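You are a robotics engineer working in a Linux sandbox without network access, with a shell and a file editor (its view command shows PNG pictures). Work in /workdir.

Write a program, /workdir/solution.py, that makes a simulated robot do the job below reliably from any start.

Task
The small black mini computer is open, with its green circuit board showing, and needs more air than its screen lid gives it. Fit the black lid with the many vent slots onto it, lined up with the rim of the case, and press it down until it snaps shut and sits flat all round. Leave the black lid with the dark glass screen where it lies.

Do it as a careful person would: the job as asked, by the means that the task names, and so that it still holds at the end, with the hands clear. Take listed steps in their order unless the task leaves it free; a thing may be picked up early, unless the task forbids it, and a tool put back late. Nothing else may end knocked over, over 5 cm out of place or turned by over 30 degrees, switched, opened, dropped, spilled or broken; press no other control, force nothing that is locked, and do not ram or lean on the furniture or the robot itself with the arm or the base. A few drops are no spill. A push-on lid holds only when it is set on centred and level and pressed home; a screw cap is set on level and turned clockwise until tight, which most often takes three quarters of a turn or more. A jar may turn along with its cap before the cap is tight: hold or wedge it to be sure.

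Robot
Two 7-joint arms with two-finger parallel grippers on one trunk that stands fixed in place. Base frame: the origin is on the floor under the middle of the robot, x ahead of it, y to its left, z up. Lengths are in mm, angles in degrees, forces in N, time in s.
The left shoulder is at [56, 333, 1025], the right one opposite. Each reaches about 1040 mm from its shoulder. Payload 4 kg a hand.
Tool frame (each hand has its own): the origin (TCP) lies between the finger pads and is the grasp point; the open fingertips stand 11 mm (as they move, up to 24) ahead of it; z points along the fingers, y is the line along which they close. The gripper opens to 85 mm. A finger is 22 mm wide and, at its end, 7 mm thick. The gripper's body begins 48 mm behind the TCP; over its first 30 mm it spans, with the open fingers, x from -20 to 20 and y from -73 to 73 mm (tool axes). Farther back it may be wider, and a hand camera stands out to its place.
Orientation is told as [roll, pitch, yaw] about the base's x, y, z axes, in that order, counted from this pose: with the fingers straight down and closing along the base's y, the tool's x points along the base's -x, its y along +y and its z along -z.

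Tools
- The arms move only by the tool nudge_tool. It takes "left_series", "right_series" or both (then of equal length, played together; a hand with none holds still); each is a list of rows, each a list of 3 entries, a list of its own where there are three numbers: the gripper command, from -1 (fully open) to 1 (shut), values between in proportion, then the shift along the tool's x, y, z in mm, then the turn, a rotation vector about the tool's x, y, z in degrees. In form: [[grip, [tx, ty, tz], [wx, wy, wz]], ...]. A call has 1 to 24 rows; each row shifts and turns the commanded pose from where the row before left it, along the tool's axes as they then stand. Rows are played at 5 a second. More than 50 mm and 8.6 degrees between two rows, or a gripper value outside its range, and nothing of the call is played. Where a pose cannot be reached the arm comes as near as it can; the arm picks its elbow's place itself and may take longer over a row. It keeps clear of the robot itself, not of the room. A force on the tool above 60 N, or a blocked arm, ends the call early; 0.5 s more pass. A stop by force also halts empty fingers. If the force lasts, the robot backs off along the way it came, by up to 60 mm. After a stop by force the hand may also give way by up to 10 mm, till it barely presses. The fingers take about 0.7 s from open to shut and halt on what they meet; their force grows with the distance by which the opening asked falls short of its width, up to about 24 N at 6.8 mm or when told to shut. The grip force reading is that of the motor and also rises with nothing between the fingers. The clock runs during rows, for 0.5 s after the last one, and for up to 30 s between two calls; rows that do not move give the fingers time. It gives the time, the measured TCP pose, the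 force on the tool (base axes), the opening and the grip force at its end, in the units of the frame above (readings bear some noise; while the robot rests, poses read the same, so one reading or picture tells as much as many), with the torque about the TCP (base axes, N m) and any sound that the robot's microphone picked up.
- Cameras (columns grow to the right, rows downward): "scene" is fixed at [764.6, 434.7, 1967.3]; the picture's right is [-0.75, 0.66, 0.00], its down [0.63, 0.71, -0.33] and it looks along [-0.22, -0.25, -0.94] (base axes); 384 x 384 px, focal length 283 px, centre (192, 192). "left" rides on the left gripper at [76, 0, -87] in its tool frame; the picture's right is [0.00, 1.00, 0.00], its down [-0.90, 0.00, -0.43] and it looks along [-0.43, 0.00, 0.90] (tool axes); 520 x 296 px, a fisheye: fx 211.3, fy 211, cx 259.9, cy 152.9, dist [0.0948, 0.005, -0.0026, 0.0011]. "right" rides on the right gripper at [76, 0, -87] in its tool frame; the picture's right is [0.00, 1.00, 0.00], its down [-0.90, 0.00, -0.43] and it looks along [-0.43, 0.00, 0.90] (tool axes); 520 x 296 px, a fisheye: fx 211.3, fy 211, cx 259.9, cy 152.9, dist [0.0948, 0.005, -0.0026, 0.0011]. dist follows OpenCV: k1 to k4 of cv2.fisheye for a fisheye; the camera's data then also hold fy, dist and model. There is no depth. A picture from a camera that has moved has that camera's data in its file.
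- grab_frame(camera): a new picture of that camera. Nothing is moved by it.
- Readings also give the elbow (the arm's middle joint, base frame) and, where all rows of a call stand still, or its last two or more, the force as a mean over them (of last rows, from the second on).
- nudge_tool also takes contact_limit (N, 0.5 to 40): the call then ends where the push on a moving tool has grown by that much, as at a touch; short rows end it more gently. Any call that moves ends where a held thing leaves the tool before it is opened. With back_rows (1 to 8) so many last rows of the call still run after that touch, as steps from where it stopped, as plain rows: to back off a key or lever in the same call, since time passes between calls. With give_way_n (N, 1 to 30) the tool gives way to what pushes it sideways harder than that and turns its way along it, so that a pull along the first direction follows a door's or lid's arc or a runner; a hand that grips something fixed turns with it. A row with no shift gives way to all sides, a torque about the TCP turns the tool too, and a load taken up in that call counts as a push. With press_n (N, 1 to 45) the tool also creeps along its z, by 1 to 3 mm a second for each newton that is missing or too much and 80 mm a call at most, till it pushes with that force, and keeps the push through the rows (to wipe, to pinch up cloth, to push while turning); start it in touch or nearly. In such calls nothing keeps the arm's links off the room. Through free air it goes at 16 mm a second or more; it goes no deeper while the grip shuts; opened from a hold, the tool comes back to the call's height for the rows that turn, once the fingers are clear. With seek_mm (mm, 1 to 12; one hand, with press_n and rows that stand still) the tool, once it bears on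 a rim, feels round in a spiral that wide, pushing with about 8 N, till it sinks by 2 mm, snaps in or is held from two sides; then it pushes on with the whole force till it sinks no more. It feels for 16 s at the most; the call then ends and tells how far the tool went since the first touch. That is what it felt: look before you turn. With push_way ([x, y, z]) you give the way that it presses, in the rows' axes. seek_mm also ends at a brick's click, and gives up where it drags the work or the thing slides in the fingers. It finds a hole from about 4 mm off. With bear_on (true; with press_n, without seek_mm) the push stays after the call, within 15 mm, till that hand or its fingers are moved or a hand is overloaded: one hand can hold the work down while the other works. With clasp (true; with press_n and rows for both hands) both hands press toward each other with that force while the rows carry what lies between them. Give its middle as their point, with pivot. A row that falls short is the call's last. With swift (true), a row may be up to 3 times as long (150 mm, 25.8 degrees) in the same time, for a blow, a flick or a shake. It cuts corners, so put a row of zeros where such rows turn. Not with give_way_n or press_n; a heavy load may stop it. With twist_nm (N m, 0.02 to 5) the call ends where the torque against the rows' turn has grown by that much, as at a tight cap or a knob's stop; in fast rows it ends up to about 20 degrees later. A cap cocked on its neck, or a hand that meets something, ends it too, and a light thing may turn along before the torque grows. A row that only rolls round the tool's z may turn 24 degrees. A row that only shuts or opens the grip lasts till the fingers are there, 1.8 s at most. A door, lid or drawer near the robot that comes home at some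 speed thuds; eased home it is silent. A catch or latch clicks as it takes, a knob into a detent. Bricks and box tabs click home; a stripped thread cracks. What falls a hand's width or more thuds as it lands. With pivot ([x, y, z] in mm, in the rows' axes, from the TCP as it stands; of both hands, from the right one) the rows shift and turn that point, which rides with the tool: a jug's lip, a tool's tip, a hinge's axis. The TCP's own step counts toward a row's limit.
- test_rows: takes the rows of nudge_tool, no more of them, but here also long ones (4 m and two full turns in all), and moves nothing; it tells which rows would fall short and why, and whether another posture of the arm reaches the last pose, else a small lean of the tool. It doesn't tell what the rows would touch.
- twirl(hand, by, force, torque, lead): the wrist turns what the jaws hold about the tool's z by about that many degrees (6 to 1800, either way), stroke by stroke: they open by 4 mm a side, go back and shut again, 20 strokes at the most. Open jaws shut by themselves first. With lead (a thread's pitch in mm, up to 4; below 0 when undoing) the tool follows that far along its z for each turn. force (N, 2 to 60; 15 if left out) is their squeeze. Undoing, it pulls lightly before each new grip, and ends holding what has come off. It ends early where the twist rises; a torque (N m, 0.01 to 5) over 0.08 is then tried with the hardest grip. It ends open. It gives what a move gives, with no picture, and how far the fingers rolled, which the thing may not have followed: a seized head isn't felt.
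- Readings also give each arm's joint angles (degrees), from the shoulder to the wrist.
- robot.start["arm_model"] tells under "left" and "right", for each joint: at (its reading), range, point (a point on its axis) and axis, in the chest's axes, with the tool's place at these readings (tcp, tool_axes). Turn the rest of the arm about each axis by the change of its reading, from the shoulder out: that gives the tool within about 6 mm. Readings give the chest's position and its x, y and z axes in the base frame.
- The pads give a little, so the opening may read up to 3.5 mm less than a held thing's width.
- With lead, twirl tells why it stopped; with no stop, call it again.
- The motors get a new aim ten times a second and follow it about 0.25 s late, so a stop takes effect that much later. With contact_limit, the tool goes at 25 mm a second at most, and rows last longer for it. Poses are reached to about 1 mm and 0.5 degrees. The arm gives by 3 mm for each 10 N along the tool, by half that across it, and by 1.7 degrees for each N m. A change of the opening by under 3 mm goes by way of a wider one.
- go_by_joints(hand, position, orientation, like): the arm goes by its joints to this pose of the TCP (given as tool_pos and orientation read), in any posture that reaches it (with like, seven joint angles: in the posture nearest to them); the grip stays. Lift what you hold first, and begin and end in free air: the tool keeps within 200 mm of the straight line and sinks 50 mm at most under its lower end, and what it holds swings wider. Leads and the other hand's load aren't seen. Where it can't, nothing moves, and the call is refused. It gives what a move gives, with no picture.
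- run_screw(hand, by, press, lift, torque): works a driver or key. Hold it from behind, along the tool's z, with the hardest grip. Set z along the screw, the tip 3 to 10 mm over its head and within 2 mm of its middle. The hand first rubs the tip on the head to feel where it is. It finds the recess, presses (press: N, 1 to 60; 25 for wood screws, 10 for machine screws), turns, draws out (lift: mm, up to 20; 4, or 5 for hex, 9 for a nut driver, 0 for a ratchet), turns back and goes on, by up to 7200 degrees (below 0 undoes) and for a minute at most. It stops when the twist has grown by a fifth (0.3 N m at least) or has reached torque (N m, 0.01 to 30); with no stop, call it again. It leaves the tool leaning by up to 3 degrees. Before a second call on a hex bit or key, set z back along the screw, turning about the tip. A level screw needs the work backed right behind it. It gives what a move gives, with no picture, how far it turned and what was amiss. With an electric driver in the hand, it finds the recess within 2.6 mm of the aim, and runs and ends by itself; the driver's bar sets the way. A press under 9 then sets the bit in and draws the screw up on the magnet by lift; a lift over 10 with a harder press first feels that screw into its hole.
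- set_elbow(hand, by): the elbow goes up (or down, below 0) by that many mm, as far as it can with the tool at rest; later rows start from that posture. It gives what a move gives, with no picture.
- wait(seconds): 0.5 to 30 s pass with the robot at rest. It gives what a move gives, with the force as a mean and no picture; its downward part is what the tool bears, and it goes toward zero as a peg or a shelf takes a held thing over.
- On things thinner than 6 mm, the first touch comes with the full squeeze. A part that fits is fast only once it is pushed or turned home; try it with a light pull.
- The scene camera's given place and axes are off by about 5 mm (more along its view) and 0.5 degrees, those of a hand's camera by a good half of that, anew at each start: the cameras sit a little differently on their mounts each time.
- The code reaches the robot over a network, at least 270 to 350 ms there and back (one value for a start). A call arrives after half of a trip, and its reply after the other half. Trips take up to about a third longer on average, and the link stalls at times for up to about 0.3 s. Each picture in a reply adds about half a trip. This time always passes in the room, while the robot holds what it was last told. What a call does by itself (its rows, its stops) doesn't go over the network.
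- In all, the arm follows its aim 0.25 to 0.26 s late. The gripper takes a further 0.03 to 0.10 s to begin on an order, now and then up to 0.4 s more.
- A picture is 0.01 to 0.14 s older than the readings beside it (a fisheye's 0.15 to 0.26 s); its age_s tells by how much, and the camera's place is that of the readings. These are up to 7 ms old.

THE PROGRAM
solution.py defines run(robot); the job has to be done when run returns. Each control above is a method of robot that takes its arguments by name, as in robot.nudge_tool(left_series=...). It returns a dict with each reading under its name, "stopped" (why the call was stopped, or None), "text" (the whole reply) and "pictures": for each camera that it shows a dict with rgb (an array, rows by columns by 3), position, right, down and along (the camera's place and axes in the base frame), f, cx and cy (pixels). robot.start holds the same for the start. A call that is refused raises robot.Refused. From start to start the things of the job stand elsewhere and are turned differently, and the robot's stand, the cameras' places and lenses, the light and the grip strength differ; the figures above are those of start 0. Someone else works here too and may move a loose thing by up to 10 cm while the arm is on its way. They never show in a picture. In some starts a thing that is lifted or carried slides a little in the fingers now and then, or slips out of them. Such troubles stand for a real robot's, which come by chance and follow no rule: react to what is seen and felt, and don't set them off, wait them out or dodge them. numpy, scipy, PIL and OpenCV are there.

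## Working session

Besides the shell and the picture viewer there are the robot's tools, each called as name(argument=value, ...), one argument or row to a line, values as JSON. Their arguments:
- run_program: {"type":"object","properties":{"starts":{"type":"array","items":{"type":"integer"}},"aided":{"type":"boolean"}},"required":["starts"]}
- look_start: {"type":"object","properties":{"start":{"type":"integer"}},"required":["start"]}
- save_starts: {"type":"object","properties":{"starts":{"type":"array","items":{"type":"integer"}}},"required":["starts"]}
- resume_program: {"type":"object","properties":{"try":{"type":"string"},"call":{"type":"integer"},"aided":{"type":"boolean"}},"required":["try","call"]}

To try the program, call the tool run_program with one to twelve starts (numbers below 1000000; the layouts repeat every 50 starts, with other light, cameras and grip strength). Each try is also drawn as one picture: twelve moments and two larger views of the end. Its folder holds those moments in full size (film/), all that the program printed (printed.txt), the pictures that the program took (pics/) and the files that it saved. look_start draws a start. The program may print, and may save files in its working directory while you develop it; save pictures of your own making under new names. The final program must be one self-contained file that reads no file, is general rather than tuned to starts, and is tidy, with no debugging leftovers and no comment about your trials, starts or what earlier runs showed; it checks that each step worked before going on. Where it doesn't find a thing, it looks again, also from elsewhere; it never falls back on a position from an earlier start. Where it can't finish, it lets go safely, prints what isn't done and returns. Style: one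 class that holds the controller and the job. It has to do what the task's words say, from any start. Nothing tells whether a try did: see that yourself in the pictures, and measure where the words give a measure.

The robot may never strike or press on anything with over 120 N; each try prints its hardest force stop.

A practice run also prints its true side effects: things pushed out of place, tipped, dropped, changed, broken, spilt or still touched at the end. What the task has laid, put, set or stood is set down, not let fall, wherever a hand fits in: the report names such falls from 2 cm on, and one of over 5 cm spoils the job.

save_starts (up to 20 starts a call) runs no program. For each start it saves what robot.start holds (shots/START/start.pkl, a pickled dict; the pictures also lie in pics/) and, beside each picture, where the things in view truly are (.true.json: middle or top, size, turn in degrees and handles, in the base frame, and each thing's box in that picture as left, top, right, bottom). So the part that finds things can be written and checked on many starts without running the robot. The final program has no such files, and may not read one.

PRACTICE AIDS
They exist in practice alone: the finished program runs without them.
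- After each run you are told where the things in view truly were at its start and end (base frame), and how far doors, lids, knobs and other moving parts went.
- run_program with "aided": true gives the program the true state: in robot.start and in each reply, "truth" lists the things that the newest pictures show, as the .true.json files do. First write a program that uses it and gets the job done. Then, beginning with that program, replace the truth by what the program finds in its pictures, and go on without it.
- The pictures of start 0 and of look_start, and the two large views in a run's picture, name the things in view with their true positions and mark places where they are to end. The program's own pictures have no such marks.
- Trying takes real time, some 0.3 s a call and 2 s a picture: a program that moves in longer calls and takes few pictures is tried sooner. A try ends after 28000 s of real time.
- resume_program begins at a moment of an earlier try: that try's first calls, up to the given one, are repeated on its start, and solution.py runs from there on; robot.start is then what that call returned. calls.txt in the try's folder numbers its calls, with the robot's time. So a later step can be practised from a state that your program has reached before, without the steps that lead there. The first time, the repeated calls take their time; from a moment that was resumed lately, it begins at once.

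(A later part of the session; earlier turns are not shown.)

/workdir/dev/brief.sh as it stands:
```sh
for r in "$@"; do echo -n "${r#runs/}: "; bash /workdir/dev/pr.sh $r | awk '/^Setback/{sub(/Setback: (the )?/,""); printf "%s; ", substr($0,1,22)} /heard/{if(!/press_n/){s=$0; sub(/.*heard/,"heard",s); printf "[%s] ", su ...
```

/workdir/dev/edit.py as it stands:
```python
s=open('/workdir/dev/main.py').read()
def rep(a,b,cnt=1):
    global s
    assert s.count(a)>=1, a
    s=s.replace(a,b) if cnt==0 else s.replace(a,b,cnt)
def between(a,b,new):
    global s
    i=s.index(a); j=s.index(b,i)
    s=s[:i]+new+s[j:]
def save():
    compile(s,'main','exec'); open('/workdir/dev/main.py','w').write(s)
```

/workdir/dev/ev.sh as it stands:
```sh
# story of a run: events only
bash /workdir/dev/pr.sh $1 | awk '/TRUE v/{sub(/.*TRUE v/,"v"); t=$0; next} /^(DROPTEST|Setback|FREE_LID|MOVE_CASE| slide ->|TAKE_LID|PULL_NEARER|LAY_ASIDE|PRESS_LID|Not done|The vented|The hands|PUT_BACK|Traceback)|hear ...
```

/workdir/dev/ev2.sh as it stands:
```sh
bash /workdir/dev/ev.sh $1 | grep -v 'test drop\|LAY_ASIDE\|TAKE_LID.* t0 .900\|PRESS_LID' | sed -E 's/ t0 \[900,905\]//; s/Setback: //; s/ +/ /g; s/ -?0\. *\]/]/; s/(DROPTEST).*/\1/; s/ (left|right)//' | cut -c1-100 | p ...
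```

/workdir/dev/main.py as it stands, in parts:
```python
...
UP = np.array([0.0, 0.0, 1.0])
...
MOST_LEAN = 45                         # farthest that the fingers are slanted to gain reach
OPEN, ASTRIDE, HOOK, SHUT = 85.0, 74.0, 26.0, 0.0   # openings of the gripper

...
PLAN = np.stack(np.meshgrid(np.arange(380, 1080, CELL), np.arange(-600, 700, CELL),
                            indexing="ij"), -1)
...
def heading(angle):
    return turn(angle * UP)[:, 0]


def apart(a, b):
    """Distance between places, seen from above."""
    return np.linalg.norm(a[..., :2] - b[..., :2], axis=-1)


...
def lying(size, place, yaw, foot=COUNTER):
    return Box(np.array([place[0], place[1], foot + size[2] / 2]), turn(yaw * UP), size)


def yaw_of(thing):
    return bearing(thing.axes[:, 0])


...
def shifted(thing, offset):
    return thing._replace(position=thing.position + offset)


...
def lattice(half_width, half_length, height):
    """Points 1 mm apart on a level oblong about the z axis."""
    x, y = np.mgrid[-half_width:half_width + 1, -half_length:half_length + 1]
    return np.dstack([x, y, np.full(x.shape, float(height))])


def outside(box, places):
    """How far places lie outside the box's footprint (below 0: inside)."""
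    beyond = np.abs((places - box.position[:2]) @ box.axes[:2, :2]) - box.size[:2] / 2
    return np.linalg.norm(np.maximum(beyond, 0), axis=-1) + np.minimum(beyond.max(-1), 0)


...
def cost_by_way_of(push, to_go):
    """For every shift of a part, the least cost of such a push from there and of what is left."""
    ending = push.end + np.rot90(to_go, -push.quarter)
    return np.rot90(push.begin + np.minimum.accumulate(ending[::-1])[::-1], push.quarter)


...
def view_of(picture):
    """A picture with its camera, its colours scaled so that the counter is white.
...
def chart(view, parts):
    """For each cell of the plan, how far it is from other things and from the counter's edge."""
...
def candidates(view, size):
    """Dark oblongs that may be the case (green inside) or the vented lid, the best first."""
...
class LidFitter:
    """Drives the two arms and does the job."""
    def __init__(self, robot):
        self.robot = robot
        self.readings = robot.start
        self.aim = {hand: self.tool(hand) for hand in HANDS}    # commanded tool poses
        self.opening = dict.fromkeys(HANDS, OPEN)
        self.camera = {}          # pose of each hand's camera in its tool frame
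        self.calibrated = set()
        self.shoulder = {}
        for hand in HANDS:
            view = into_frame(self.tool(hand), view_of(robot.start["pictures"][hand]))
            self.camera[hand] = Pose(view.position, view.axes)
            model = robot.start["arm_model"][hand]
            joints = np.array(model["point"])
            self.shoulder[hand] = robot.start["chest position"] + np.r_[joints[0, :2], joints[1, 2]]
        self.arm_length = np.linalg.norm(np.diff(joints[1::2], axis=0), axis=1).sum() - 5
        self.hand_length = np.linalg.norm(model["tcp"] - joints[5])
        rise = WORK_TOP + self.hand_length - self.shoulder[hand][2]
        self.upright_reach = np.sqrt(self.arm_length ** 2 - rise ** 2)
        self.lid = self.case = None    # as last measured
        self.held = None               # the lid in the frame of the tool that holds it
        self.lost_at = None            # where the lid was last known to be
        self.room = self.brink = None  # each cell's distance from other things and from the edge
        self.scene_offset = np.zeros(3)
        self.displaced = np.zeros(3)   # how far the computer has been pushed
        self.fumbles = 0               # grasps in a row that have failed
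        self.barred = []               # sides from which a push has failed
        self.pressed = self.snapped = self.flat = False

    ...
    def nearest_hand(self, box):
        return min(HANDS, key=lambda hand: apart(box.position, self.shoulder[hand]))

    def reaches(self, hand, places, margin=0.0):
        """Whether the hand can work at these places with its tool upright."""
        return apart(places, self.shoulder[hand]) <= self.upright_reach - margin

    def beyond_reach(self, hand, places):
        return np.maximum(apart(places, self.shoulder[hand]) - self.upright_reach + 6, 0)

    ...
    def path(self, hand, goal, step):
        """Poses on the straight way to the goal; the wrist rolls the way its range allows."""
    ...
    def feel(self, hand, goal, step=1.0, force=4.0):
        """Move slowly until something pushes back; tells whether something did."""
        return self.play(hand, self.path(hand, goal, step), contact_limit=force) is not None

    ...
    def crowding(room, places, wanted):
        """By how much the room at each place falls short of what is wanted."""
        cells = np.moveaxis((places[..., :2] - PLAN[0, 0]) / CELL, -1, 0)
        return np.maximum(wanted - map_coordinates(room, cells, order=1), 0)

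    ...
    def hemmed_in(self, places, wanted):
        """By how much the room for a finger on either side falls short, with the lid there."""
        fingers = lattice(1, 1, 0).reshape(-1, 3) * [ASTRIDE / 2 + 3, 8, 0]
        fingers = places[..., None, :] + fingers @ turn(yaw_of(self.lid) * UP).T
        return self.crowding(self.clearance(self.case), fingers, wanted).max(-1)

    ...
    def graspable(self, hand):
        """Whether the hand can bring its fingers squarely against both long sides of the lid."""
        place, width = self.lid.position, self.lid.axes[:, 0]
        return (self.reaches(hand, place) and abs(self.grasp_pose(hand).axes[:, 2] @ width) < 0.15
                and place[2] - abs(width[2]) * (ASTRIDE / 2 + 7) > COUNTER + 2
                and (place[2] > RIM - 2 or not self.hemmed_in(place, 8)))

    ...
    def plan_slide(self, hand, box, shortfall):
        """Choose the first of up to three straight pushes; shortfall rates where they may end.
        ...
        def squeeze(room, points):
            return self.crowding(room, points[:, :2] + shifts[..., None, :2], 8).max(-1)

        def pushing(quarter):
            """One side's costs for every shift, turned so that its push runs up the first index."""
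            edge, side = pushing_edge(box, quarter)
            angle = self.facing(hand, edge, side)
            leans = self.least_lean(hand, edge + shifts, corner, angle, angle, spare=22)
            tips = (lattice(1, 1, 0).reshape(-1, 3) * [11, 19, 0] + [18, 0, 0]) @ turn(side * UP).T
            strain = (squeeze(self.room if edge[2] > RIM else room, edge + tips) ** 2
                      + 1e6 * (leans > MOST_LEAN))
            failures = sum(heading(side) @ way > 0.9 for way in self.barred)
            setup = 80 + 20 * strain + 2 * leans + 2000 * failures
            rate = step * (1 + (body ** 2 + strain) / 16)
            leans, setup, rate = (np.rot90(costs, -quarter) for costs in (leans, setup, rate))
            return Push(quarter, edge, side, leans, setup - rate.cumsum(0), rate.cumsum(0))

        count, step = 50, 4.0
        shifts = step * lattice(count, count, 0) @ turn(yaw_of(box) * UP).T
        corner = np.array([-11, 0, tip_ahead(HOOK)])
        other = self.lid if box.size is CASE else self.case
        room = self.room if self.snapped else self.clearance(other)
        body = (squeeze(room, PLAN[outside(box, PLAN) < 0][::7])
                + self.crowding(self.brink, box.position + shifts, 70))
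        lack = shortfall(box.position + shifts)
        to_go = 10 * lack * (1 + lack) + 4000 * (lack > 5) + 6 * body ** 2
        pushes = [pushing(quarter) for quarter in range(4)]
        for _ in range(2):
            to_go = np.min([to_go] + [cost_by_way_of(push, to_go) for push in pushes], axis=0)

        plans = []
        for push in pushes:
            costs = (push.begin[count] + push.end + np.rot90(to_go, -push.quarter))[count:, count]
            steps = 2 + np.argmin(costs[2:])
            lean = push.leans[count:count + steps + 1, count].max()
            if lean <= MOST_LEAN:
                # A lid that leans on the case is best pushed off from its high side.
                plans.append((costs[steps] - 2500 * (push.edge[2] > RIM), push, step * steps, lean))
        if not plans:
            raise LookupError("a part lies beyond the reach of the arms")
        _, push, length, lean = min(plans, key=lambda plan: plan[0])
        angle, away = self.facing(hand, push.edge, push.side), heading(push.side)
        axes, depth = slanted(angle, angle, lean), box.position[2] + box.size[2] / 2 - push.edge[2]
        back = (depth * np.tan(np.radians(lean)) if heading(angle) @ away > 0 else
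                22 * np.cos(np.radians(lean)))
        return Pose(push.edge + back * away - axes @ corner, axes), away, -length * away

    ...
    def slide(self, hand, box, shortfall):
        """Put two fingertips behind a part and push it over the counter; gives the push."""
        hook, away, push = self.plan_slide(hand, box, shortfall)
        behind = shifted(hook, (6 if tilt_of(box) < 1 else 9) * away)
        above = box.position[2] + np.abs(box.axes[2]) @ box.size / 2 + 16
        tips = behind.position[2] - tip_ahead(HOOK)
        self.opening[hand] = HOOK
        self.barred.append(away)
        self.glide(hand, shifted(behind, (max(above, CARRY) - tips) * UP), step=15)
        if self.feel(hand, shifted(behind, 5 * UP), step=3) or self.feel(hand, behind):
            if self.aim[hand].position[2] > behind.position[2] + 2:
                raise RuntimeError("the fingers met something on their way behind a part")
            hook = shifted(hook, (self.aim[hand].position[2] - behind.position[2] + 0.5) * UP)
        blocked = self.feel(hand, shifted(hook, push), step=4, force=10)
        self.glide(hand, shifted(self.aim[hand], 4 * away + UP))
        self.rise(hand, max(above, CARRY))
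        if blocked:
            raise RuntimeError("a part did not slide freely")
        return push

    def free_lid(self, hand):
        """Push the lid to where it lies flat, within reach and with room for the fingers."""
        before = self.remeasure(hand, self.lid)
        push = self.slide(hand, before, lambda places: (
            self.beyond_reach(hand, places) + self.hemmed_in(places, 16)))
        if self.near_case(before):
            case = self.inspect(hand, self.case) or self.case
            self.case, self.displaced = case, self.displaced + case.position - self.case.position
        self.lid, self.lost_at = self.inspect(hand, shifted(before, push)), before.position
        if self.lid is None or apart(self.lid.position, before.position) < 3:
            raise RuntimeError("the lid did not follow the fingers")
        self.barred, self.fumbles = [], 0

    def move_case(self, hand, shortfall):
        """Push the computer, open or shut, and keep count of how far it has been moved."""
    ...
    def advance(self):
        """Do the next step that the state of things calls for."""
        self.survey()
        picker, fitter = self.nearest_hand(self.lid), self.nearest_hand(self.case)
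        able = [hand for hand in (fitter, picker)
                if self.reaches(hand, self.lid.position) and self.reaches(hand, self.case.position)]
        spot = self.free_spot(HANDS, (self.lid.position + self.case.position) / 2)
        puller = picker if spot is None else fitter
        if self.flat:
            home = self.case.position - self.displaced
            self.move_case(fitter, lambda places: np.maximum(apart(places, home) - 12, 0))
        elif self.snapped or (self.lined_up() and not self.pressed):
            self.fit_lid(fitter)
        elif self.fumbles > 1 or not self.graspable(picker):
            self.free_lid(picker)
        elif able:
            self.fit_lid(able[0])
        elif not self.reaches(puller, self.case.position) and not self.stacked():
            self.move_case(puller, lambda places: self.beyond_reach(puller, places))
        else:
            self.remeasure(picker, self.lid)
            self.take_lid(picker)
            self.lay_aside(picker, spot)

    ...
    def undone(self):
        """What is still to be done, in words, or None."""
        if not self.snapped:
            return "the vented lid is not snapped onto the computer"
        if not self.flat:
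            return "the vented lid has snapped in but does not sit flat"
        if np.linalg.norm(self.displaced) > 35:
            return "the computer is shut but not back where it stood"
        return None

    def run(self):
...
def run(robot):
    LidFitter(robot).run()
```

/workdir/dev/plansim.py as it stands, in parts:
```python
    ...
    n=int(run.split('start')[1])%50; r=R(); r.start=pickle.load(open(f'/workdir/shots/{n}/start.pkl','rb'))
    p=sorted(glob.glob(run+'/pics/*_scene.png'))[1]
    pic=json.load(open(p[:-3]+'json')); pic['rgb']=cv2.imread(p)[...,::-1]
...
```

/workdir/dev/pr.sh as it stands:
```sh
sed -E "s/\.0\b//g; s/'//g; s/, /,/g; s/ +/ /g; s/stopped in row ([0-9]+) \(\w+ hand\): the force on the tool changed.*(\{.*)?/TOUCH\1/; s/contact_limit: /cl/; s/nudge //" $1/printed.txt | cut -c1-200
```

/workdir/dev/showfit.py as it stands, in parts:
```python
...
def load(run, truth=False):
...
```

```bash
cd /workdir; grep -a '#53 \|#84 ' runs/044_start158/printed.txt | cut -c1-260; cat > /tmp/e.py <<'EOF'
import sys; sys.path.insert(0,'/workdir/dev')
from edit import *
rep('''        if self.lid is None or apart(self.lid.position, before.position) < 3:
''','''        if self.lid is None or np.linalg.norm(self.lid.position - before.position) < 3:
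''')
rep('''            rate = step * (1 + (body ** 2 + strain) / 16)
''','''            rate = step * (1 + (jostle + strain) / 16)
''')
rep('''        lack = shortfall(box.position + shifts)
        to_go = 10 * lack * (1 + lack) + 4000 * (lack > 5) + 6 * body ** 2
''','''        jostle = body ** 2 + 16 * np.maximum(body - max(body[count, count], 4), 0) ** 2
        lack = shortfall(box.position + shifts)
        to_go = 10 * lack * (1 + lack) + 4000 * (lack > 5) + 6 * jostle
''')
rep('''        if self.feel(hand, shifted(behind, 5 * UP), step=3) or self.feel(hand, behind):
''','''        self.feel(hand, shifted(behind, 5 * UP), step=3)
        # A stretched arm may report a touch in free air, so it has to be felt twice.
        if all(self.feel(hand, behind) for _ in range(2)):
''')
rep('''        self.displaced = np.zeros(3)   # how far the computer has been pushed
''','''        self.displaced = np.zeros(3)   # how far the computer has been pushed
        self.leeway = 8.0              # how much of that may stay; grows with each push back
''')
rep('''            home = self.case.position - self.displaced
            self.move_case(fitter, lambda places: np.maximum(apart(places, home) - 12, 0))
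''','''            home, self.leeway = self.case.position - self.displaced, min(self.leeway + 4, 35)
            self.move_case(fitter, lambda places: np.maximum(apart(places, home) - 3, 0))
''')
rep('''np.linalg.norm(self.displaced) > 35''','''np.linalg.norm(self.displaced) > self.leeway''')
save()
EOF
python3 /tmp/e.py; awk 'length>100' dev/main.py
cat > /tmp/p.py <<'EOF'
import glob,cv2,numpy as np,json,sys,pickle,importlib
sys.path.insert(0,'/workdir/dev')
np.set_printoptions(precision=0,suppress=True)
r='/workdir/runs/044_start164'
calls=[int(l.split()[0]) for l in open(r+'/calls.txt') if 'grab_frame' in l]
fs=[f for f in sorted(glob.glob(r+'/pics/*.png'),key=lambda f:int(f.split('/')[-1].split('_')[0])) if not f.split('/')[-1].startswith('000')]
p=[f for c,f in zip(calls,fs) if c<222 and 'scene' in f][-1]
class R: pass
for name in ('main_v10','main'):
    M=importlib.import_module(name); rb=R(); rb.start=pickle.load(open('/workdir/shots/14/start.pkl','rb'))
    pic=json.load(open(p[:-3]+'json')); pic['rgb']=cv2.imread(p)[...,::-1]; sc=M.view_of(pic)
    f=M.LidFitter(rb); f.case=M.lying(M.CASE,(583,135),28); f.lid=M.lying(M.LID,(673,-31),4)
    off=(f.case.position-M.candidates(sc,M.CASE)[0].position)
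    f.room,f.brink=M.chart(M.shifted(sc,off),[f.case,f.lid]); h='right'
    for barred in ([],[M.heading(94)],[M.heading(94)]*2):
        f.barred=barred; print(name,len(barred),f.graspable(h),f.plan_slide(h,f.lid,lambda p:f.beyond_reach(h,p)+f.hemmed_in(p,16))[2])
EOF
python3 /tmp/p.py
```

```text
  #53 126.2 nudge l {'contact_limit': 4.0} [865.0, 446.6, 946.8] [0.0, 30.9, -134.6] F[-0.4, -0.1, 0.2] gap 25.9  stopped in row 8 (left hand): the force on the tool changed by as much as was asked; the commanded p
  #84 192.7 nudge l {'contact_limit': 4.0} [865.1, 445.1, 942.0] [0.7, 30.7, -134.2] F[0.7, -0.3, -0.9] gap 26.2  stopped in row 6 (left hand): the force on the tool changed by as much as was asked; the commanded p
main_v10 0 False [  1. -12.  -0.]
main_v10 1 False [  1. -12.  -0.]
main_v10 2 False [36.  3. -0.]
main 0 False [  1. -12.  -0.]
main 1 False [  1. -12.  -0.]
main 2 False [  1. -12.  -0.]
```

```bash
cd /workdir; cat > /tmp/p2.py <<'EOF'
import glob,cv2,numpy as np,json,sys,pickle,importlib
sys.path.insert(0,'/workdir/dev')
from multiprocessing import Pool
class R: pass
def job(run):
    res={}
    for name in ('main_v10','main'):
        M=importlib.import_module(name); rng=np.random.default_rng(int(run.split('start')[1]))
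        rb=R(); rb.start=pickle.load(open('/workdir/shots/14/start.pkl','rb'))
        p=sorted(glob.glob(run+'/pics/*_scene.png'))[1]
        pic=json.load(open(p[:-3]+'json')); pic['rgb']=cv2.imread(p)[...,::-1]; sc=M.view_of(pic)
        f=M.LidFitter(rb); f.case=M.candidates(sc,M.CASE)[0]; f.lid=M.candidates(sc,M.LID)[0]
        f.room,f.brink=M.chart(sc,[f.case,f.lid]); outs=[]
        def free():
            out=[]
            for _ in range(6):
                h=f.nearest_hand(f.lid)
                if f.graspable(h): break
                push=f.plan_slide(h,f.lid,lambda p:f.beyond_reach(h,p)+f.hemmed_in(p,16))[2]
                f.lid=M.shifted(f.lid,push); out.append(tuple(int(x) for x in push[:2]))
            outs.append(out)
        free(); h=f.nearest_hand(f.case); out=[]; home=f.case.position
        while not f.reaches(h,f.case.position) and len(out)<5:
            push=f.plan_slide(h,f.case,lambda p:f.beyond_reach(h,p))[2]; out.append(tuple(int(x) for x in push[:2])); f.case=M.shifted(f.case,push)
        outs.append(out)
        for k in range(4):
            d=M.heading(rng.uniform(0,360)); f.lid=M.lying(M.LID,f.case.position+60*d,M.yaw_of(f.case)+rng.choice([0,rng.uniform(-30,30)]))
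            while M.outside(f.case,M.PLAN[M.outside(f.lid,M.PLAN)<0]).min()<1: f.lid=M.shifted(f.lid,d*2)
            free()
        f.snapped=True; lee=8; out=[]
        while M.apart(f.case.position,home)>lee and len(out)<7:
            lee=min(lee+4,35); push=f.plan_slide(h,f.case,lambda p:np.maximum(M.apart(p,home)-3,0))[2]; f.case=M.shifted(f.case,push); out.append(int(M.apart(f.case.position,home)))
        outs.append(out); res[name]=outs
    a,b=res['main_v10'],res['main']
    return run[-9:],[(i,x,y) for i,(x,y) in enumerate(zip(a,b)) if x!=y],b[-1]
with Pool(4) as P:
    for r,d,back in P.map(job,sorted(glob.glob('/workdir/runs/04[34]_*')+glob.glob('/workdir/runs/02[79]_*'))):
        if d or back: print(r,str(d).replace(' ',''),'back',back)
EOF
time timeout 560 python3 /tmp/p2.py
```

```text
_start102 [(2,[(37,-13),(-116,42)],[(-78,28)]),(3,[(-31,4)],[(-27,4)])] back []
7_start71 [(4,[(-11,-1),(7,-87),(-147,-12)],[(7,-87),(-159,-13)])] back [0]
7_start73 [(4,[(-140,47),(6,18)],[(-41,14),(-10,-30),(37,109)]),(5,[(-12,10),(-48,-58)],[(-74,-88)])] back []
7_start74 [(2,[(-119,7),(-1,-27)],[(-15,1),(-7,0),(-95,6),(-1,-27)]),(5,[(-17,82),(-7,-1),(-6,31)],[(-17,86),(-7,-1),(-5,27)])] back []
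7_start76 [(3,[(-4,15),(-42,-11)],[(-3,11),(7,2),(19,5),(7,2),(-77,-20)])] back []
7_start77 [(4,[(2,23)],[(1,19)])] back [0]
_start103 [] back [0]
_start120 [(2,[(-39,163)],[(-6,27),(15,3),(-32,136)]),(3,[(-56,67)],[(-53,64)])] back []
_start121 [] back [0]
_start122 [(2,[(-25,25),(-56,-57)],[(-19,19),(98,99),(-51,50)])] back []
_start124 [(4,[(-9,-21),(-131,59),(-19,-43)],[(46,102),(-80,36)])] back []
_start126 [(4,[(24,-14),(16,27),(-27,16)],[(10,-6),(6,-4),(6,-4),(16,27),(-27,16)])] back []
3_start82 [] back [68, 0]
3_start87 [] back [0]
_start151 [(3,[(13,-24),(-83,154)],[(-70,130)])] back [0]
_start152 [(4,[(-97,35)],[(-7,2),(-7,2),(7,-2),(-7,2),(7,-2),(-7,2)])] back []
_start158 [] back [0]
_start160 [] back [0]
_start164 [(4,[(3,-6)],[(27,15),(-19,34)])] back []
_start165 [(4,[(-123,-10),(-3,43)],[(-7,0),(-7,0),(-107,-9),(-3,43)]),(5,[(-94,148)],[(17,-27),(6,4),(-90,141),(-20,-12)])] back [0]
real	2m39.867s
user	5m2.978s
sys	0m11.148s
```

```bash
cd /workdir; cat > /tmp/e.py <<'EOF'
import sys; sys.path.insert(0,'/workdir/dev')
from edit import *
rep('''        jostle = body ** 2 + 16 * np.maximum(body - max(body[count, count], 4), 0) ** 2
''','''        jostle = body ** 2 + 8 * np.maximum(body - 7, 0) ** 2
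''')
save()
EOF
python3 /tmp/e.py; python3 /tmp/p.py | tail -3; time timeout 560 python3 /tmp/p2.py | grep -v '\[\] back'
```

```text
main 0 False [  1. -12.  -0.]
main 1 False [  1. -12.  -0.]
main 2 False [  1. -12.  -0.]
_start102 [(2,[(37,-13),(-116,42)],[(11,-4),(22,-8),(-112,41)]),(3,[(-31,4)],[(-27,4)]),(5,[(22,-16),(-159,113)],[(-133,95)])] back []
_start113 [(4,[(23,50),(-72,-155)],[(-47,-101)]),(5,[(11,25),(-74,-159)],[(10,21),(-72,-155)])] back []
7_start70 [(3,[(5,-6),(-118,140)],[(-113,134)])] back []
7_start71 [(4,[(-11,-1),(7,-87),(-147,-12)],[(-7,0),(7,-87),(-151,-13)])] back [0]
7_start72 [(2,[(-10,-21)],[(-18,-39),(-119,55)])] back []
7_start73 [(3,[(15,18),(-128,-153)],[(-113,-134)]),(4,[(-140,47),(6,18)],[(-41,14),(29,87)]),(5,[(-12,10),(-48,-58)],[(-74,-88)])] back []
7_start74 [(2,[(-119,7),(-1,-27)],[(-11,0),(-7,0),(7,0),(-7,0),(7,0),(-7,0)]),(5,[(-17,82),(-7,-1),(-6,31)],[(-17,86),(-7,-1),(-5,27)])] back []
7_start77 [(4,[(2,23)],[(-11,-135)])] back [0]
_start109 [(5,[(27,2),(6,-75)],[(31,2),(6,-71)])] back []
_start113 [(4,[(23,50),(-72,-155)],[(-47,-101)]),(5,[(11,25),(-74,-159)],[(10,21),(-72,-155)])] back []
_start120 [(2,[(-39,163)],[(-2,11),(-1,7),(11,2),(-34,143)])] back []
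_start122 [(2,[(-25,25),(-56,-57)],[(-17,16),(-72,-74)])] back []
_start124 [(2,[(27,5),(-93,-20)],[(-66,-14)]),(3,[(-3,39),(-63,-4),(1,-19)],[(-43,-3)]),(4,[(-9,-21),(-131,59),(-19,-43)],[(46,102),(-80,36)])] back []
_start126 [(3,[(15,12),(-131,-110)],[(-113,-95)]),(4,[(24,-14),(16,27),(-27,16)],[(13,-8),(18,30),(-20,12)])] back []
_start176 [(2,[(7,2)],[(-2,7),(-2,7),(3,-11),(-3,11),(3,-11),(-3,11)])] back []
3_start80 [(4,[(9,7),(-24,31),(-34,-27)],[(6,4),(-4,6),(-128,-101)])] back []
3_start83 [(3,[(120,-54),(14,32),(-25,11)],[(116,-52)])] back []
3_start84 [(3,[(7,2),(-106,-35)],[(-98,-33)])] back []
3_start89 [(2,[(119,-10),(-4,-55)],[(15,-1),(-3,-43),(115,-10)])] back []
_start151 [(3,[(13,-24),(-83,154)],[(-70,130)])] back [0]
_start152 [(4,[(-97,35)],[(-7,2),(-7,2),(7,-2),(-7,2),(7,-2),(-7,2)])] back []
_start156 [(2,[(-55,38)],[(-4,-6),(-69,47)])] back []
_start158 [(4,[(21,18),(-151,-130)],[(-133,-115)])] back [0]
_start164 [(4,[(3,-6)],[(27,15),(-19,34)])] back []
_start165 [(5,[(-94,148)],[(17,-27),(6,4),(-90,141),(-20,-12)])] back [0]
real	2m34.287s
user	4m54.474s
sys	0m10.146s
```

```bash
cd /workdir; cat > /tmp/e.py <<'EOF'
import sys; sys.path.insert(0,'/workdir/dev')
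from edit import *
rep('''        body = (squeeze(room, PLAN[outside(box, PLAN) < 0][::7])
                + self.crowding(self.brink, box.position + shifts, 70))
''','''        footprint = lattice(4, 6, 0).reshape(-1, 3) / [8, 12, 1] * (box.size - 3) @ box.axes.T
        body = (squeeze(room, box.position + footprint)
                + self.crowding(self.brink, box.position + shifts, 70))
''')
save()
EOF
python3 /tmp/e.py; python3 /tmp/p.py | tail -3; sed -i 's/^    return run.*/    return run[-9:],[(i,x,y) for i,(x,y) in enumerate(zip(a,b)) if len(y)>3 or len(x)>3 or (i<2 and x!=y)],b[-1],sum(map(len,a)),sum(map(len,b))/; s/for r,d,back in P.map(\(.*\)):/res=P.map(\1)\n    print(sum(x[3] for x in res),sum(x[4] for x in res))\n    for r,d,back,_,_ in res:/' /tmp/p2.py; time timeout 560 python3 /tmp/p2.py
```

```text
main 0 False [  1. -12.  -0.]
main 1 False [  1. -12.  -0.]
main 2 False [  1. -12.  -0.]
245 249
7_start71 [] back [0]
7_start74 [(2,[(-119,7),(-1,-27)],[(-15,1),(-7,0),(-99,6),(-3,-51)])] back []
7_start77 [] back [0]
_start103 [] back [0]
_start121 [] back [0]
_start176 [(2,[(7,2)],[(-2,7),(2,-7),(-2,7),(2,-7),(-2,7),(2,-7)])] back []
3_start82 [] back [68, 0]
3_start87 [] back [0]
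_start151 [] back [0]
_start152 [(4,[(-97,35)],[(-7,2),(-7,2),(7,-2),(-7,2),(7,-2),(-7,2)])] back []
_start158 [] back [0]
_start160 [] back [0]
_start165 [(5,[(-94,148)],[(17,-27),(6,4),(-90,141),(-20,-12)])] back [0]
real	2m29.574s
user	4m44.012s
sys	0m7.431s
```

```bash
cd /workdir; sed -i 's/ + 4000 \* (lack > 5) + / + 30000 * (lack > 5) + /' dev/main.py; python3 /tmp/p.py | tail -3; sed -i 's/for k in range(4)/for k in range(9)/' /tmp/p2.py; time timeout 570 python3 /tmp/p2.py | grep -v '\[\] back \[0\]'
```

```text
main 0 False [  1. -12.  -0.]
main 1 False [  1. -12.  -0.]
main 2 False [  1. -12.  -0.]
463 451
7_start76 [(9,[(6,5),(6,5),(6,5),(-77,91),(33,28)],[(-73,-61)])] back []
3_start82 [] back [68, 0]
_start152 [(4,[(-97,35)],[(-7,2),(7,-2),(-7,2),(7,-2),(-7,2),(7,-2)])] back []
_start158 [(10,[(15,-12),(30,36),(-98,82),(-41,-49)],[(-101,84)])] back [0]
_start165 [(5,[(-94,148)],[(17,-27),(6,4),(-90,141),(-20,-12)])] back [0]
real	3m30.654s
user	6m45.790s
sys	0m9.574s
```

```bash
cd /workdir; sed 's/^        if not plans:/        print([(int(c), p.quarter, l) for c, p, l, _ in plans], "body", body[count, count].round(1), "lack", lack[count, count].round(1), hand, box.position.round())\n        if not plans:/' dev/main.py > /tmp/main_dbg.py; sed "s/for name in ('main_v10','main')/for name in ('main_dbg',)/; s/range(9)/range(3)/; /^with Pool/,\$d; /a,b=res/d; /^    return run/d" /tmp/p2.py > /tmp/p3.py; echo "job('/workdir/runs/044_start152')" >> /tmp/p3.py; python3 /tmp/p3.py | tail -6
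```

```text
[(23206, 0, np.float64(8.0)), (22362, 1, np.float64(8.0)), (22386, 3, np.float64(8.0))] body 4.9 lack 28.7 left [672.  20. 903.]
[(23323, 0, np.float64(8.0)), (22380, 1, np.float64(8.0)), (25983, 2, np.float64(24.0)), (22362, 3, np.float64(8.0))] body 4.9 lack 23.8 left [665.  23. 903.]
[(23206, 0, np.float64(8.0)), (22362, 1, np.float64(8.0)), (22386, 3, np.float64(8.0))] body 4.9 lack 28.7 left [672.  20. 903.]
[(23323, 0, np.float64(8.0)), (22380, 1, np.float64(8.0)), (25983, 2, np.float64(24.0)), (22362, 3, np.float64(8.0))] body 4.9 lack 23.8 left [665.  23. 903.]
[(23206, 0, np.float64(8.0)), (22362, 1, np.float64(8.0)), (22386, 3, np.float64(8.0))] body 4.9 lack 28.7 left [672.  20. 903.]
[(23323, 0, np.float64(8.0)), (22380, 1, np.float64(8.0)), (25983, 2, np.float64(24.0)), (22362, 3, np.float64(8.0))] body 4.9 lack 23.8 left [665.  23. 903.]
```

```bash
cd /workdir; cat > /tmp/e.py <<'EOF'
import sys; sys.path.insert(0,'/workdir/dev')
from edit import *
rep('''    ending = push.end + np.rot90(to_go, -push.quarter)
''','''    ending = np.full(to_go.shape, np.inf)
    ending[:-LEAST_STEPS] = (push.end + np.rot90(to_go, -push.quarter))[LEAST_STEPS:]
''')
rep('''            steps = 2 + np.argmin(costs[2:])
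''','''            steps = LEAST_STEPS + np.argmin(costs[LEAST_STEPS:])
''')
rep('''OPEN, ASTRIDE, HOOK, SHUT =''','''LEAST_STEPS = 2                        # shortest push, in the steps in which pushes are planned
OPEN, ASTRIDE, HOOK, SHUT =''')
save()
EOF
python3 /tmp/e.py; awk 'length>100' dev/main.py; python3 /tmp/p.py | tail -3; time timeout 570 python3 /tmp/p2.py | grep -v '\[\] back \[0\]'; cp dev/main.py dev/main_v11.py; cat dev/main.py dev/debug.py > solution.py
```

```text
main 0 False [  1. -12.  -0.]
main 1 False [  1. -12.  -0.]
main 2 False [  1. -12.  -0.]
463 445
7_start76 [(9,[(6,5),(6,5),(6,5),(-77,91),(33,28)],[(-73,-61)])] back []
3_start82 [] back [68, 0]
_start158 [(10,[(15,-12),(30,36),(-98,82),(-41,-49)],[(-101,84)])] back [0]
_start165 [(5,[(-94,148)],[(17,-27),(6,4),(-90,141),(-20,-12)])] back [0]
real	3m9.459s
user	6m4.047s
sys	0m8.439s
```

run_program(
  starts=[158,160,164,166,167,168,169,171,173,177,178,182],
  aided=true,
)

```text
start 158: the program ran to its end; ended at 415 s after 192 calls; force stops 0; side effects: none; picture: runs/045_start158/film.png
truly, at the start (base frame, mm): black mini computer middle [759.0, 362.0, 913.0], turned -42.0 degrees
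truly, at the end (base frame, mm): black mini computer middle [760.0, 364.0, 913.0], turned -41.0 degrees; vented lid middle [760.0, 364.0, 928.0], turned 139.0 degrees
truly, parts that move: right click key slides from 0 (shut) to 1 (open) mm: -0 at the start, -0 to -0 on the way, -0 at the end; delete key slides from 0 (shut) to 1 (open) mm: -0 at the start, -0 to -0 on the way, -0 at the end; backspace key slides from 0 (shut) to 1 (open) mm: -0 at the start, -0 to -0 on the way, -0 at the end; backslash key slides from 0 (shut) to 1 (open) mm: -0 at the start, -0 to -0 on the way, -0 at the end; left click key slides from 0 (shut) to 1 (open) mm: -0 at the start, -0 to -0 on the way, -0 at the end; search key slides from 0 (shut) to 1 (open) mm: -0 at the start, -0 to -0 on the way, -0 at the end; top left unit drawer slides from 0 (shut) to 475 (open) mm: 0 at the start, 0 to 0 on the way, 0 at the end; mail key slides from 0 (shut) to 1 (open) mm: -0 at the start, -0 to -0 on the way, -0 at the end

start 160: the program ran to its end; ended at 360 s after 165 calls; force stops 0; side effects: none; picture: runs/045_start160/film.png
truly, at the start (base frame, mm): black mini computer middle [756.0, 345.0, 913.0], turned 22.0 degrees; vented lid middle [780.0, -200.0, 902.0], turned 0.0 degrees; perforated lid middle [705.0, 87.0, 907.0], turned 3.0 degrees; wide window lid middle [708.0, 96.0, 902.0], turned 179.0 degrees
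truly, at the end (base frame, mm): black mini computer middle [757.0, 343.0, 913.0], turned 21.0 degrees; vented lid middle [757.0, 343.0, 928.0], turned 21.0 degrees
truly, parts that move: right click key slides from 0 (shut) to 1 (open) mm: -0 at the start, -0 to -0 on the way, -0 at the end; delete key slides from 0 (shut) to 1 (open) mm: -0 at the start, -0 to -0 on the way, -0 at the end; backspace key slides from 0 (shut) to 1 (open) mm: -0 at the start, -0 to -0 on the way, -0 at the end; f ten key slides from 0 (shut) to 1 (open) mm: -0 at the start, -0 to -0 on the way, -0 at the end; backslash key slides from 0 (shut) to 1 (open) mm: -0 at the start, -0 to -0 on the way, -0 at the end; zero key slides from 0 (shut) to 1 (open) mm: -0 at the start, -0 to -0 on the way, -0 at the end; left click key slides from 0 (shut) to 1 (open) mm: -0 at the start, -0 to -0 on the way, -0 at the end; top left unit drawer slides from 0 (shut) to 475 (open) mm: 0 at the start, 0 to 0 on the way, 0 at the end

start 164: the program ran to its end; ended at 227 s after 101 calls; force stops 0; side effects: none; picture: runs/045_start164/film.png
truly, at the start (base frame, mm): black mini computer middle [608.0, 182.0, 913.0], turned -150.0 degrees; vented lid middle [780.0, -200.0, 902.0], turned 0.0 degrees
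truly, at the end (base frame, mm): black mini computer middle [610.0, 182.0, 913.0], turned -150.0 degrees; vented lid middle [610.0, 182.0, 928.0], turned 30.0 degrees
truly, parts that move: top left unit drawer slides from 0 (shut) to 475 (open) mm: 0 at the start, 0 to 0 on the way, 0 at the end; keyboard power switch slides from 0 (shut) to 4 (open) mm: -0 at the start, -0 to -0 on the way, -0 at the end; help key slides from 0 (shut) to 1 (open) mm: -0 at the start, -0 to -0 on the way, -0 at the end; desktop key slides from 0 (shut) to 1 (open) mm: -0 at the start, -0 to -0 on the way, -0 at the end; ok key slides from 0 (shut) to 1 (open) mm: -0 at the start, -0 to -0 on the way, -0 at the end; search key slides from 0 (shut) to 1 (open) mm: -0 at the start, -0 to -0 on the way, -0 at the end; right click key slides from 0 (shut) to 1 (open) mm: -0 at the start, -0 to -0 on the way, -0 at the end; delete key slides from 0 (shut) to 1 (open) mm: -0 at the start, -0 to -0 on the way, -0 at the end

start 166: the program ran to its end; ended at 533 s after 227 calls; force stops 0; side effects: none; picture: runs/045_start166/film.png
truly, at the start (base frame, mm): black mini computer middle [679.0, 405.0, 913.0], turned -111.0 degrees; perforated lid middle [705.0, 137.0, 907.0], turned 3.0 degrees; wide window lid middle [708.0, 146.0, 902.0], turned 179.0 degrees; vented lid middle [780.0, -150.0, 902.0], turned 0.0 degrees; ribbed camera lid middle [772.0, 138.0, 912.0], turned 2.0 degrees; camera box middle [772.0, 138.0, 907.0], turned 2.0 degrees
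truly, at the end (base frame, mm): black mini computer middle [682.0, 406.0, 913.0], turned -111.0 degrees; vented lid middle [682.0, 406.0, 928.0], turned 69.0 degrees
truly, parts that move: keyboard power switch slides from 0 (shut) to 4 (open) mm: -0 at the start, -0 to -0 on the way, -0 at the end; right click key slides from 0 (shut) to 1 (open) mm: -0 at the start, -0 to -0 on the way, -0 at the end; card adapter lock slider slides from 0 (shut) to 3 (open) mm: 0 at the start, 0 to 0 on the way, 0 at the end; reset button slides from 0 (shut) to 0 (open) mm: -0 at the start, -0 to -0 on the way, -0 at the end; board power button slides from 0 (shut) to 0 (open) mm: -0 at the start, -0 to -0 on the way, -0 at the end; search key slides from 0 (shut) to 1 (open) mm: -0 at the start, -0 to -0 on the way, -0 at the end; mail key slides from 0 (shut) to 1 (open) mm: -0 at the start, -0 to -0 on the way, -0 at the end; softer key slides from 0 (shut) to 1 (open) mm: -0 at the start, -0 to -0 on the way, -0 at the end

start 167: the program ran to its end; ended at 402 s after 170 calls; force stops 0; side effects: none; picture: runs/045_start167/film.png
truly, at the start (base frame, mm): black mini computer middle [686.0, 410.0, 913.0], turned 155.0 degrees; perforated lid middle [705.0, 137.0, 907.0], turned 3.0 degrees; wide window lid middle [708.0, 146.0, 902.0], turned 179.0 degrees; vented lid middle [780.0, -150.0, 902.0], turned 0.0 degrees; ribbed camera lid middle [772.0, 138.0, 912.0], turned 2.0 degrees; camera box middle [772.0, 138.0, 907.0], turned 2.0 degrees
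truly, at the end (base frame, mm): black mini computer middle [646.0, 497.0, 913.0], turned 156.0 degrees; vented lid middle [646.0, 497.0, 928.0], turned 156.0 degrees
truly, parts that move: keyboard power switch slides from 0 (shut) to 4 (open) mm: -0 at the start, -0 to -0 on the way, -0 at the end; delete key slides from 0 (shut) to 1 (open) mm: -0 at the start, -0 to -0 on the way, -0 at the end; right click key slides from 0 (shut) to 1 (open) mm: -0 at the start, -0 to -0 on the way, -0 at the end; backspace key slides from 0 (shut) to 1 (open) mm: -0 at the start, -0 to -0 on the way, -0 at the end; card adapter lock slider slides from 0 (shut) to 3 (open) mm: 0 at the start, 0 to 0 on the way, 0 at the end; next track key slides from 0 (shut) to 1 (open) mm: -0 at the start, -0 to -0 on the way, -0 at the end; end key slides from 0 (shut) to 1 (open) mm: -0 at the start, -0 to -0 on the way, -0 at the end; left click key slides from 0 (shut) to 1 (open) mm: -0 at the start, -0 to -0 on the way, -0 at the end

start 168: the program ran to its end; ended at 373 s after 164 calls; force stops 0; side effects: none; picture: runs/045_start168/film.png
truly, at the start (base frame, mm): black mini computer middle [791.0, 347.0, 913.0], turned -125.0 degrees
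truly, at the end (base frame, mm): black mini computer middle [779.0, 425.0, 913.0], turned -124.0 degrees
truly, parts that move: delete key slides from 0 (shut) to 1 (open) mm: -0 at the start, -0 to -0 on the way, -0 at the end; right click key slides from 0 (shut) to 1 (open) mm: -0 at the start, -0 to -0 on the way, -0 at the end; backspace key slides from 0 (shut) to 1 (open) mm: -0 at the start, -0 to -0 on the way, -0 at the end; enter key slides from 0 (shut) to 1 (open) mm: -0 at the start, -0 to -0 on the way, -0 at the end; board power button slides from 0 (shut) to 0 (open) mm: -0 at the start, -0 to -0 on the way, -0 at the end; top left unit drawer slides from 0 (shut) to 475 (open) mm: 0 at the start, 0 to 0 on the way, 0 at the end; second left unit drawer slides from 0 (shut) to 475 (open) mm: 0 at the start, 0 to 0 on the way, 0 at the end; search key slides from 0 (shut) to 1 (open) mm: -0 at the start, -0 to -0 on the way, -0 at the end

start 169: the program ran to its end; ended at 155 s after 68 calls; force stops 0; side effects: none; picture: runs/045_start169/film.png
truly, at the start (base frame, mm): black mini computer middle [599.0, -20.0, 913.0], turned 80.0 degrees; perforated lid middle [655.0, 87.0, 907.0], turned 3.0 degrees; wide window lid middle [658.0, 96.0, 902.0], turned 179.0 degrees; ribbed camera lid middle [722.0, 88.0, 912.0], turned 2.0 degrees; camera box middle [722.0, 88.0, 907.0], turned 2.0 degrees; blue computer board middle [730.0, 199.0, 909.0], turned -2.0 degrees; green controller board middle [761.0, 101.0, 902.0], turned 2.0 degrees; antenna middle [772.0, 195.0, 902.0], turned -12.0 degrees; vented lid middle [730.0, -200.0, 902.0], turned 0.0 degrees; wireless dongle middle [790.0, 209.0, 904.0], turned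 1.0 degrees; mini keyboard middle [830.0, 97.0, 906.0], turned 88.0 degrees
truly, at the end (base frame, mm): black mini computer middle [673.0, -66.0, 913.0], turned 80.0 degrees
truly, parts that move: search key slides from 0 (shut) to 1 (open) mm: -0 at the start, -0 to -0 on the way, -0 at the end; desktop key slides from 0 (shut) to 1 (open) mm: -0 at the start, -0 to -0 on the way, -0 at the end; mail key slides from 0 (shut) to 1 (open) mm: -0 at the start, -0 to -0 on the way, -0 at the end; help key slides from 0 (shut) to 1 (open) mm: -0 at the start, -0 to -0 on the way, -0 at the end; web key slides from 0 (shut) to 1 (open) mm: -0 at the start, -0 to -0 on the way, -0 at the end; softer key slides from 0 (shut) to 1 (open) mm: -0 at the start, -0 to -0 on the way, -0 at the end; music key slides from 0 (shut) to 1 (open) mm: -0 at the start, -0 to -0 on the way, -0 at the end; mute key slides from 0 (shut) to 1 (open) mm: -0 at the start, -0 to -0 on the way, -0 at the end

start 171: the program ran to its end; ended at 362 s after 147 calls; force stops 0; side effects: none; picture: runs/045_start171/film.png
truly, at the start (base frame, mm): black mini computer middle [759.0, 20.0, 913.0], turned -88.0 degrees
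truly, at the end (base frame, mm): black mini computer middle [758.0, 19.0, 913.0], turned -89.0 degrees
truly, parts that move: top left unit drawer slides from 0 (shut) to 475 (open) mm: 0 at the start, 0 to 0 on the way, 0 at the end; search key slides from 0 (shut) to 1 (open) mm: -0 at the start, -0 to -0 on the way, -0 at the end; desktop key slides from 0 (shut) to 1 (open) mm: -0 at the start, -0 to -0 on the way, -0 at the end; mail key slides from 0 (shut) to 1 (open) mm: -0 at the start, -0 to -0 on the way, -0 at the end; help key slides from 0 (shut) to 1 (open) mm: -0 at the start, -0 to -0 on the way, -0 at the end; web key slides from 0 (shut) to 1 (open) mm: -0 at the start, -0 to -0 on the way, -0 at the end; softer key slides from 0 (shut) to 1 (open) mm: -0 at the start, -0 to -0 on the way, -0 at the end; music key slides from 0 (shut) to 1 (open) mm: -0 at the start, -0 to -0 on the way, -0 at the end

start 173: the program ran to its end; ended at 234 s after 103 calls; force stops 0; side effects: none; picture: runs/045_start173/film.png
truly, at the start (base frame, mm): black mini computer middle [658.0, 73.0, 913.0], turned 137.0 degrees
truly, at the end (base frame, mm): black mini computer middle [660.0, 73.0, 913.0], turned 137.0 degrees; crumb middle [636.0, 326.0, 901.0], turned 20.0 degrees
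truly, parts that move: left click key slides from 0 (shut) to 1 (open) mm: -0 at the start, -0 to -0 on the way, -0 at the end; right click key slides from 0 (shut) to 1 (open) mm: -0 at the start, -0 to -0 on the way, -0 at the end; enter key slides from 0 (shut) to 1 (open) mm: -0 at the start, -0 to -0 on the way, -0 at the end; space key slides from 0 (shut) to 1 (open) mm: -0 at the start, -0 to -0 on the way, -0 at the end; keyboard power switch slides from 0 (shut) to 4 (open) mm: -0 at the start, -0 to -0 on the way, -0 at the end; help key slides from 0 (shut) to 1 (open) mm: -0 at the start, -0 to -0 on the way, -0 at the end; desktop key slides from 0 (shut) to 1 (open) mm: -0 at the start, -0 to -0 on the way, -0 at the end; ok key slides from 0 (shut) to 1 (open) mm: -0 at the start, -0 to -0 on the way, -0 at the end

start 177: the program ran to its end; ended at 228 s after 96 calls; force stops 0; side effects: none; picture: runs/045_start177/film.png
truly, at the start (base frame, mm): black mini computer middle [729.0, -86.0, 913.0], turned 179.0 degrees; perforated lid middle [655.0, 37.0, 907.0], turned 3.0 degrees; wide window lid middle [658.0, 46.0, 902.0], turned 179.0 degrees; ribbed camera lid middle [722.0, 38.0, 912.0], turned 2.0 degrees; camera box middle [722.0, 38.0, 907.0], turned 2.0 degrees; blue computer board middle [730.0, 149.0, 909.0], turned -2.0 degrees; vented lid middle [730.0, -250.0, 902.0], turned 0.0 degrees; green controller board middle [761.0, 51.0, 902.0], turned 2.0 degrees; antenna middle [772.0, 145.0, 902.0], turned -12.0 degrees; ok key middle [802.0, 41.0, 913.0], slid to -0.0 (shut 0.0, open 1.0); music key middle [801.0, 16.0, 913.0], slid to -0.0 (shut 0.0, open 1.0); web key middle [800.0, 5.0, 913.0], slid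 to -0.0 (shut 0.0, open 1.0); mail key middle [800.0, -7.0, 913.0], slid to -0.0 (shut 0.0, open 1.0); home key middle [809.0, 31.0, 913.0], slid to -0.0 (shut 0.0, open 1.0); up key middle [810.0, 41.0, 913.0], slid to -0.0 (shut 0.0, open 1.0); end key middle [810.0, 51.0, 913.0], slid to -0.0 (shut 0.0, open 1.0)
truly, at the end (base frame, mm): black mini computer middle [728.0, -85.0, 913.0], turned 179.0 degrees
truly, parts that move: ok key slides from 0 (shut) to 1 (open) mm: -0 at the start, -0 to -0 on the way, -0 at the end; music key slides from 0 (shut) to 1 (open) mm: -0 at the start, -0 to -0 on the way, -0 at the end; web key slides from 0 (shut) to 1 (open) mm: -0 at the start, -0 to -0 on the way, -0 at the end; mail key slides from 0 (shut) to 1 (open) mm: -0 at the start, -0 to -0 on the way, -0 at the end; home key slides from 0 (shut) to 1 (open) mm: -0 at the start, -0 to -0 on the way, -0 at the end; up key slides from 0 (shut) to 1 (open) mm: -0 at the start, -0 to -0 on the way, -0 at the end; end key slides from 0 (shut) to 1 (open) mm: -0 at the start, -0 to -0 on the way, -0 at the end; louder key slides from 0 (shut) to 1 (open) mm: -0 at the start, -0 to -0 on the way, -0 at the end

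start 178: the program ran to its end; ended at 336 s after 129 calls; force stops 0; side effects: none; picture: runs/045_start178/film.png
truly, at the start (base frame, mm): black mini computer middle [575.0, 181.0, 913.0], turned 157.0 degrees; perforated lid middle [705.0, 37.0, 907.0], turned 3.0 degrees; wide window lid middle [708.0, 46.0, 902.0], turned 179.0 degrees; blue computer board middle [780.0, 149.0, 909.0], turned -2.0 degrees; ribbed camera lid middle [772.0, 38.0, 912.0], turned 2.0 degrees; camera box middle [772.0, 38.0, 907.0], turned 2.0 degrees; vented lid middle [780.0, -250.0, 902.0], turned 0.0 degrees
truly, at the end (base frame, mm): black mini computer middle [582.0, 87.0, 913.0], turned 157.0 degrees; vented lid middle [582.0, 87.0, 928.0], turned -24.0 degrees
truly, parts that move: keyboard power switch slides from 0 (shut) to 4 (open) mm: -0 at the start, -0 to -0 on the way, -0 at the end; right click key slides from 0 (shut) to 1 (open) mm: -0 at the start, -0 to -0 on the way, -0 at the end; delete key slides from 0 (shut) to 1 (open) mm: -0 at the start, -0 to -0 on the way, -0 at the end; f ten key slides from 0 (shut) to 1 (open) mm: -0 at the start, -0 to -0 on the way, -0 at the end; backspace key slides from 0 (shut) to 1 (open) mm: -0 at the start, -0 to -0 on the way, -0 at the end; ok key slides from 0 (shut) to 1 (open) mm: -0 at the start, -0 to -0 on the way, -0 at the end; help key slides from 0 (shut) to 1 (open) mm: -0 at the start, -0 to -0 on the way, -0 at the end; end key slides from 0 (shut) to 1 (open) mm: -0 at the start, -0 to -0 on the way, -0 at the end

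start 182: the program ran to its end; ended at 335 s after 138 calls; force stops 0; side effects: none; picture: runs/045_start182/film.png
truly, at the start (base frame, mm): black mini computer middle [788.0, -90.0, 913.0], turned -132.0 degrees; perforated lid middle [705.0, 37.0, 907.0], turned 3.0 degrees; wide window lid middle [708.0, 46.0, 902.0], turned 179.0 degrees; ribbed camera lid middle [772.0, 38.0, 912.0], turned 2.0 degrees; camera box middle [772.0, 38.0, 907.0], turned 2.0 degrees; blue computer board middle [780.0, 149.0, 909.0], turned -2.0 degrees; green controller board middle [811.0, 51.0, 902.0], turned 2.0 degrees; antenna middle [822.0, 145.0, 902.0], turned -12.0 degrees; wireless dongle middle [840.0, 159.0, 904.0], turned 1.0 degrees
truly, at the end (base frame, mm): black mini computer middle [786.0, -86.0, 913.0], turned -131.0 degrees
truly, parts that move: left click key slides from 0 (shut) to 1 (open) mm: -0 at the start, -0 to -0 on the way, -0 at the end; top left unit drawer slides from 0 (shut) to 475 (open) mm: 0 at the start, 0 to 0 on the way, 0 at the end; right click key slides from 0 (shut) to 1 (open) mm: -0 at the start, -0 to -0 on the way, -0 at the end; enter key slides from 0 (shut) to 1 (open) mm: -0 at the start, -0 to -0 on the way, -0 at the end; search key slides from 0 (shut) to 1 (open) mm: -0 at the start, -0 to -0 on the way, -0 at the end; mail key slides from 0 (shut) to 1 (open) mm: -0 at the start, -0 to -0 on the way, -0 at the end; desktop key slides from 0 (shut) to 1 (open) mm: -0 at the start, -0 to -0 on the way, -0 at the end; softer key slides from 0 (shut) to 1 (open) mm: -0 at the start, -0 to -0 on the way, -0 at the end
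```

```bash
cd /workdir; bash dev/brief.sh runs/045*
```

```text
045_start158: lid slipped out of the; lid slipped out of the; 930.18 930.1 930.21 OK
045_start160: lid slipped out of the; 930.35 930.21 930.36 OK
045_start164: 930.24 930.25 930.29 OK
045_start166: lid slipped out of the; lid slipped out of the; lid slipped out of the; lid does not lie in li; 930 930.37 930.21 OK
045_start167: lid slipped out of the; lid slipped out of the; 930.3 930.22 930.42 OK
045_start168: lid slipped out of the; 930.14 929.81 930.31 OK
045_start169: 930.46 930.24 930.54 OK
045_start171: lid slipped out of the; [heard: snap} s] 931.26 931.64 OK
045_start173: 930.26 930.34 930.55 OK
045_start177: 930.28 930.27 930.51 OK
045_start178: lid slipped out of the; 930.41 930.45 930.42 OK
045_start182: 930.07 930.36 930.22 OK
```

```bash
cd /workdir; cp dev/main.py solution.py; bash dev/pr.sh runs/045_start171 | grep -B12 -A1 'heard' | cut -c1-170 | grep -v 'fit\|vents'; bash dev/ev2.sh runs/045_start168
```

```text
 held [-0.36,-0.14,17.76] [ 0.5 -0. 0.1]
SEAT_LID left
 #101 215.9 l [662.6,18.6,954.2] [-0.2,-0.6,-178.9] F[0,-0.2,0] gap 61.2 
SEE_HELD left
 #102 pic left TRUE b [662,18,913] -89 t0 [900,925] TRUE v [662,18,937] 91 t0 [934,940]
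 held [-0.47,-0.11,17.86] [ 0.6 -0. 0.1]
 #103 218.3 l {cl4} [662.7,18.3,949.2] [-0.2,-0.7,-178.9] F[0.2,-1,-0.8] gap 61.2 
 #104 219.5 l [663.3,18.1,953.3] [-0.2,-0.6,-178.9] F[0.4,0.1,0.1] gap 49.1 
Setback: the lid slipped out of the fingers.
 #105 220.5 l [663.2,18.1,953.1] [-0.2,-0.6,-178.9] F[0.5,0.4,0.1] gap 49.1 {heard: snap} stopped in row 1 (left hand): the held thing left the tool; the commanded pose i
SURVEY
44: FREE_LID |v [780,-250,902] 0|61: slide -> [-44. 0.2]|76: MOVE_CASE |v [735,-250,902] 0|93: slide -> [-49.3 34.2]|116: TAKE_LID|174: the lid slipped out of the fingers. |v [609,69,903] 0|259: heard: snap} |261: press_
at -> 930.14|266: press_at -> 929.81|271: press_at -> 930.31|277: MOVE_CASE |v [730,458,928] 55 t0 [926,931]|286: slide -> [ 49.5 -34.]|298: The vented lid is snapped shut and sits flat on the computer. |v [779,425,928] 
56 t0 [926,931]
```

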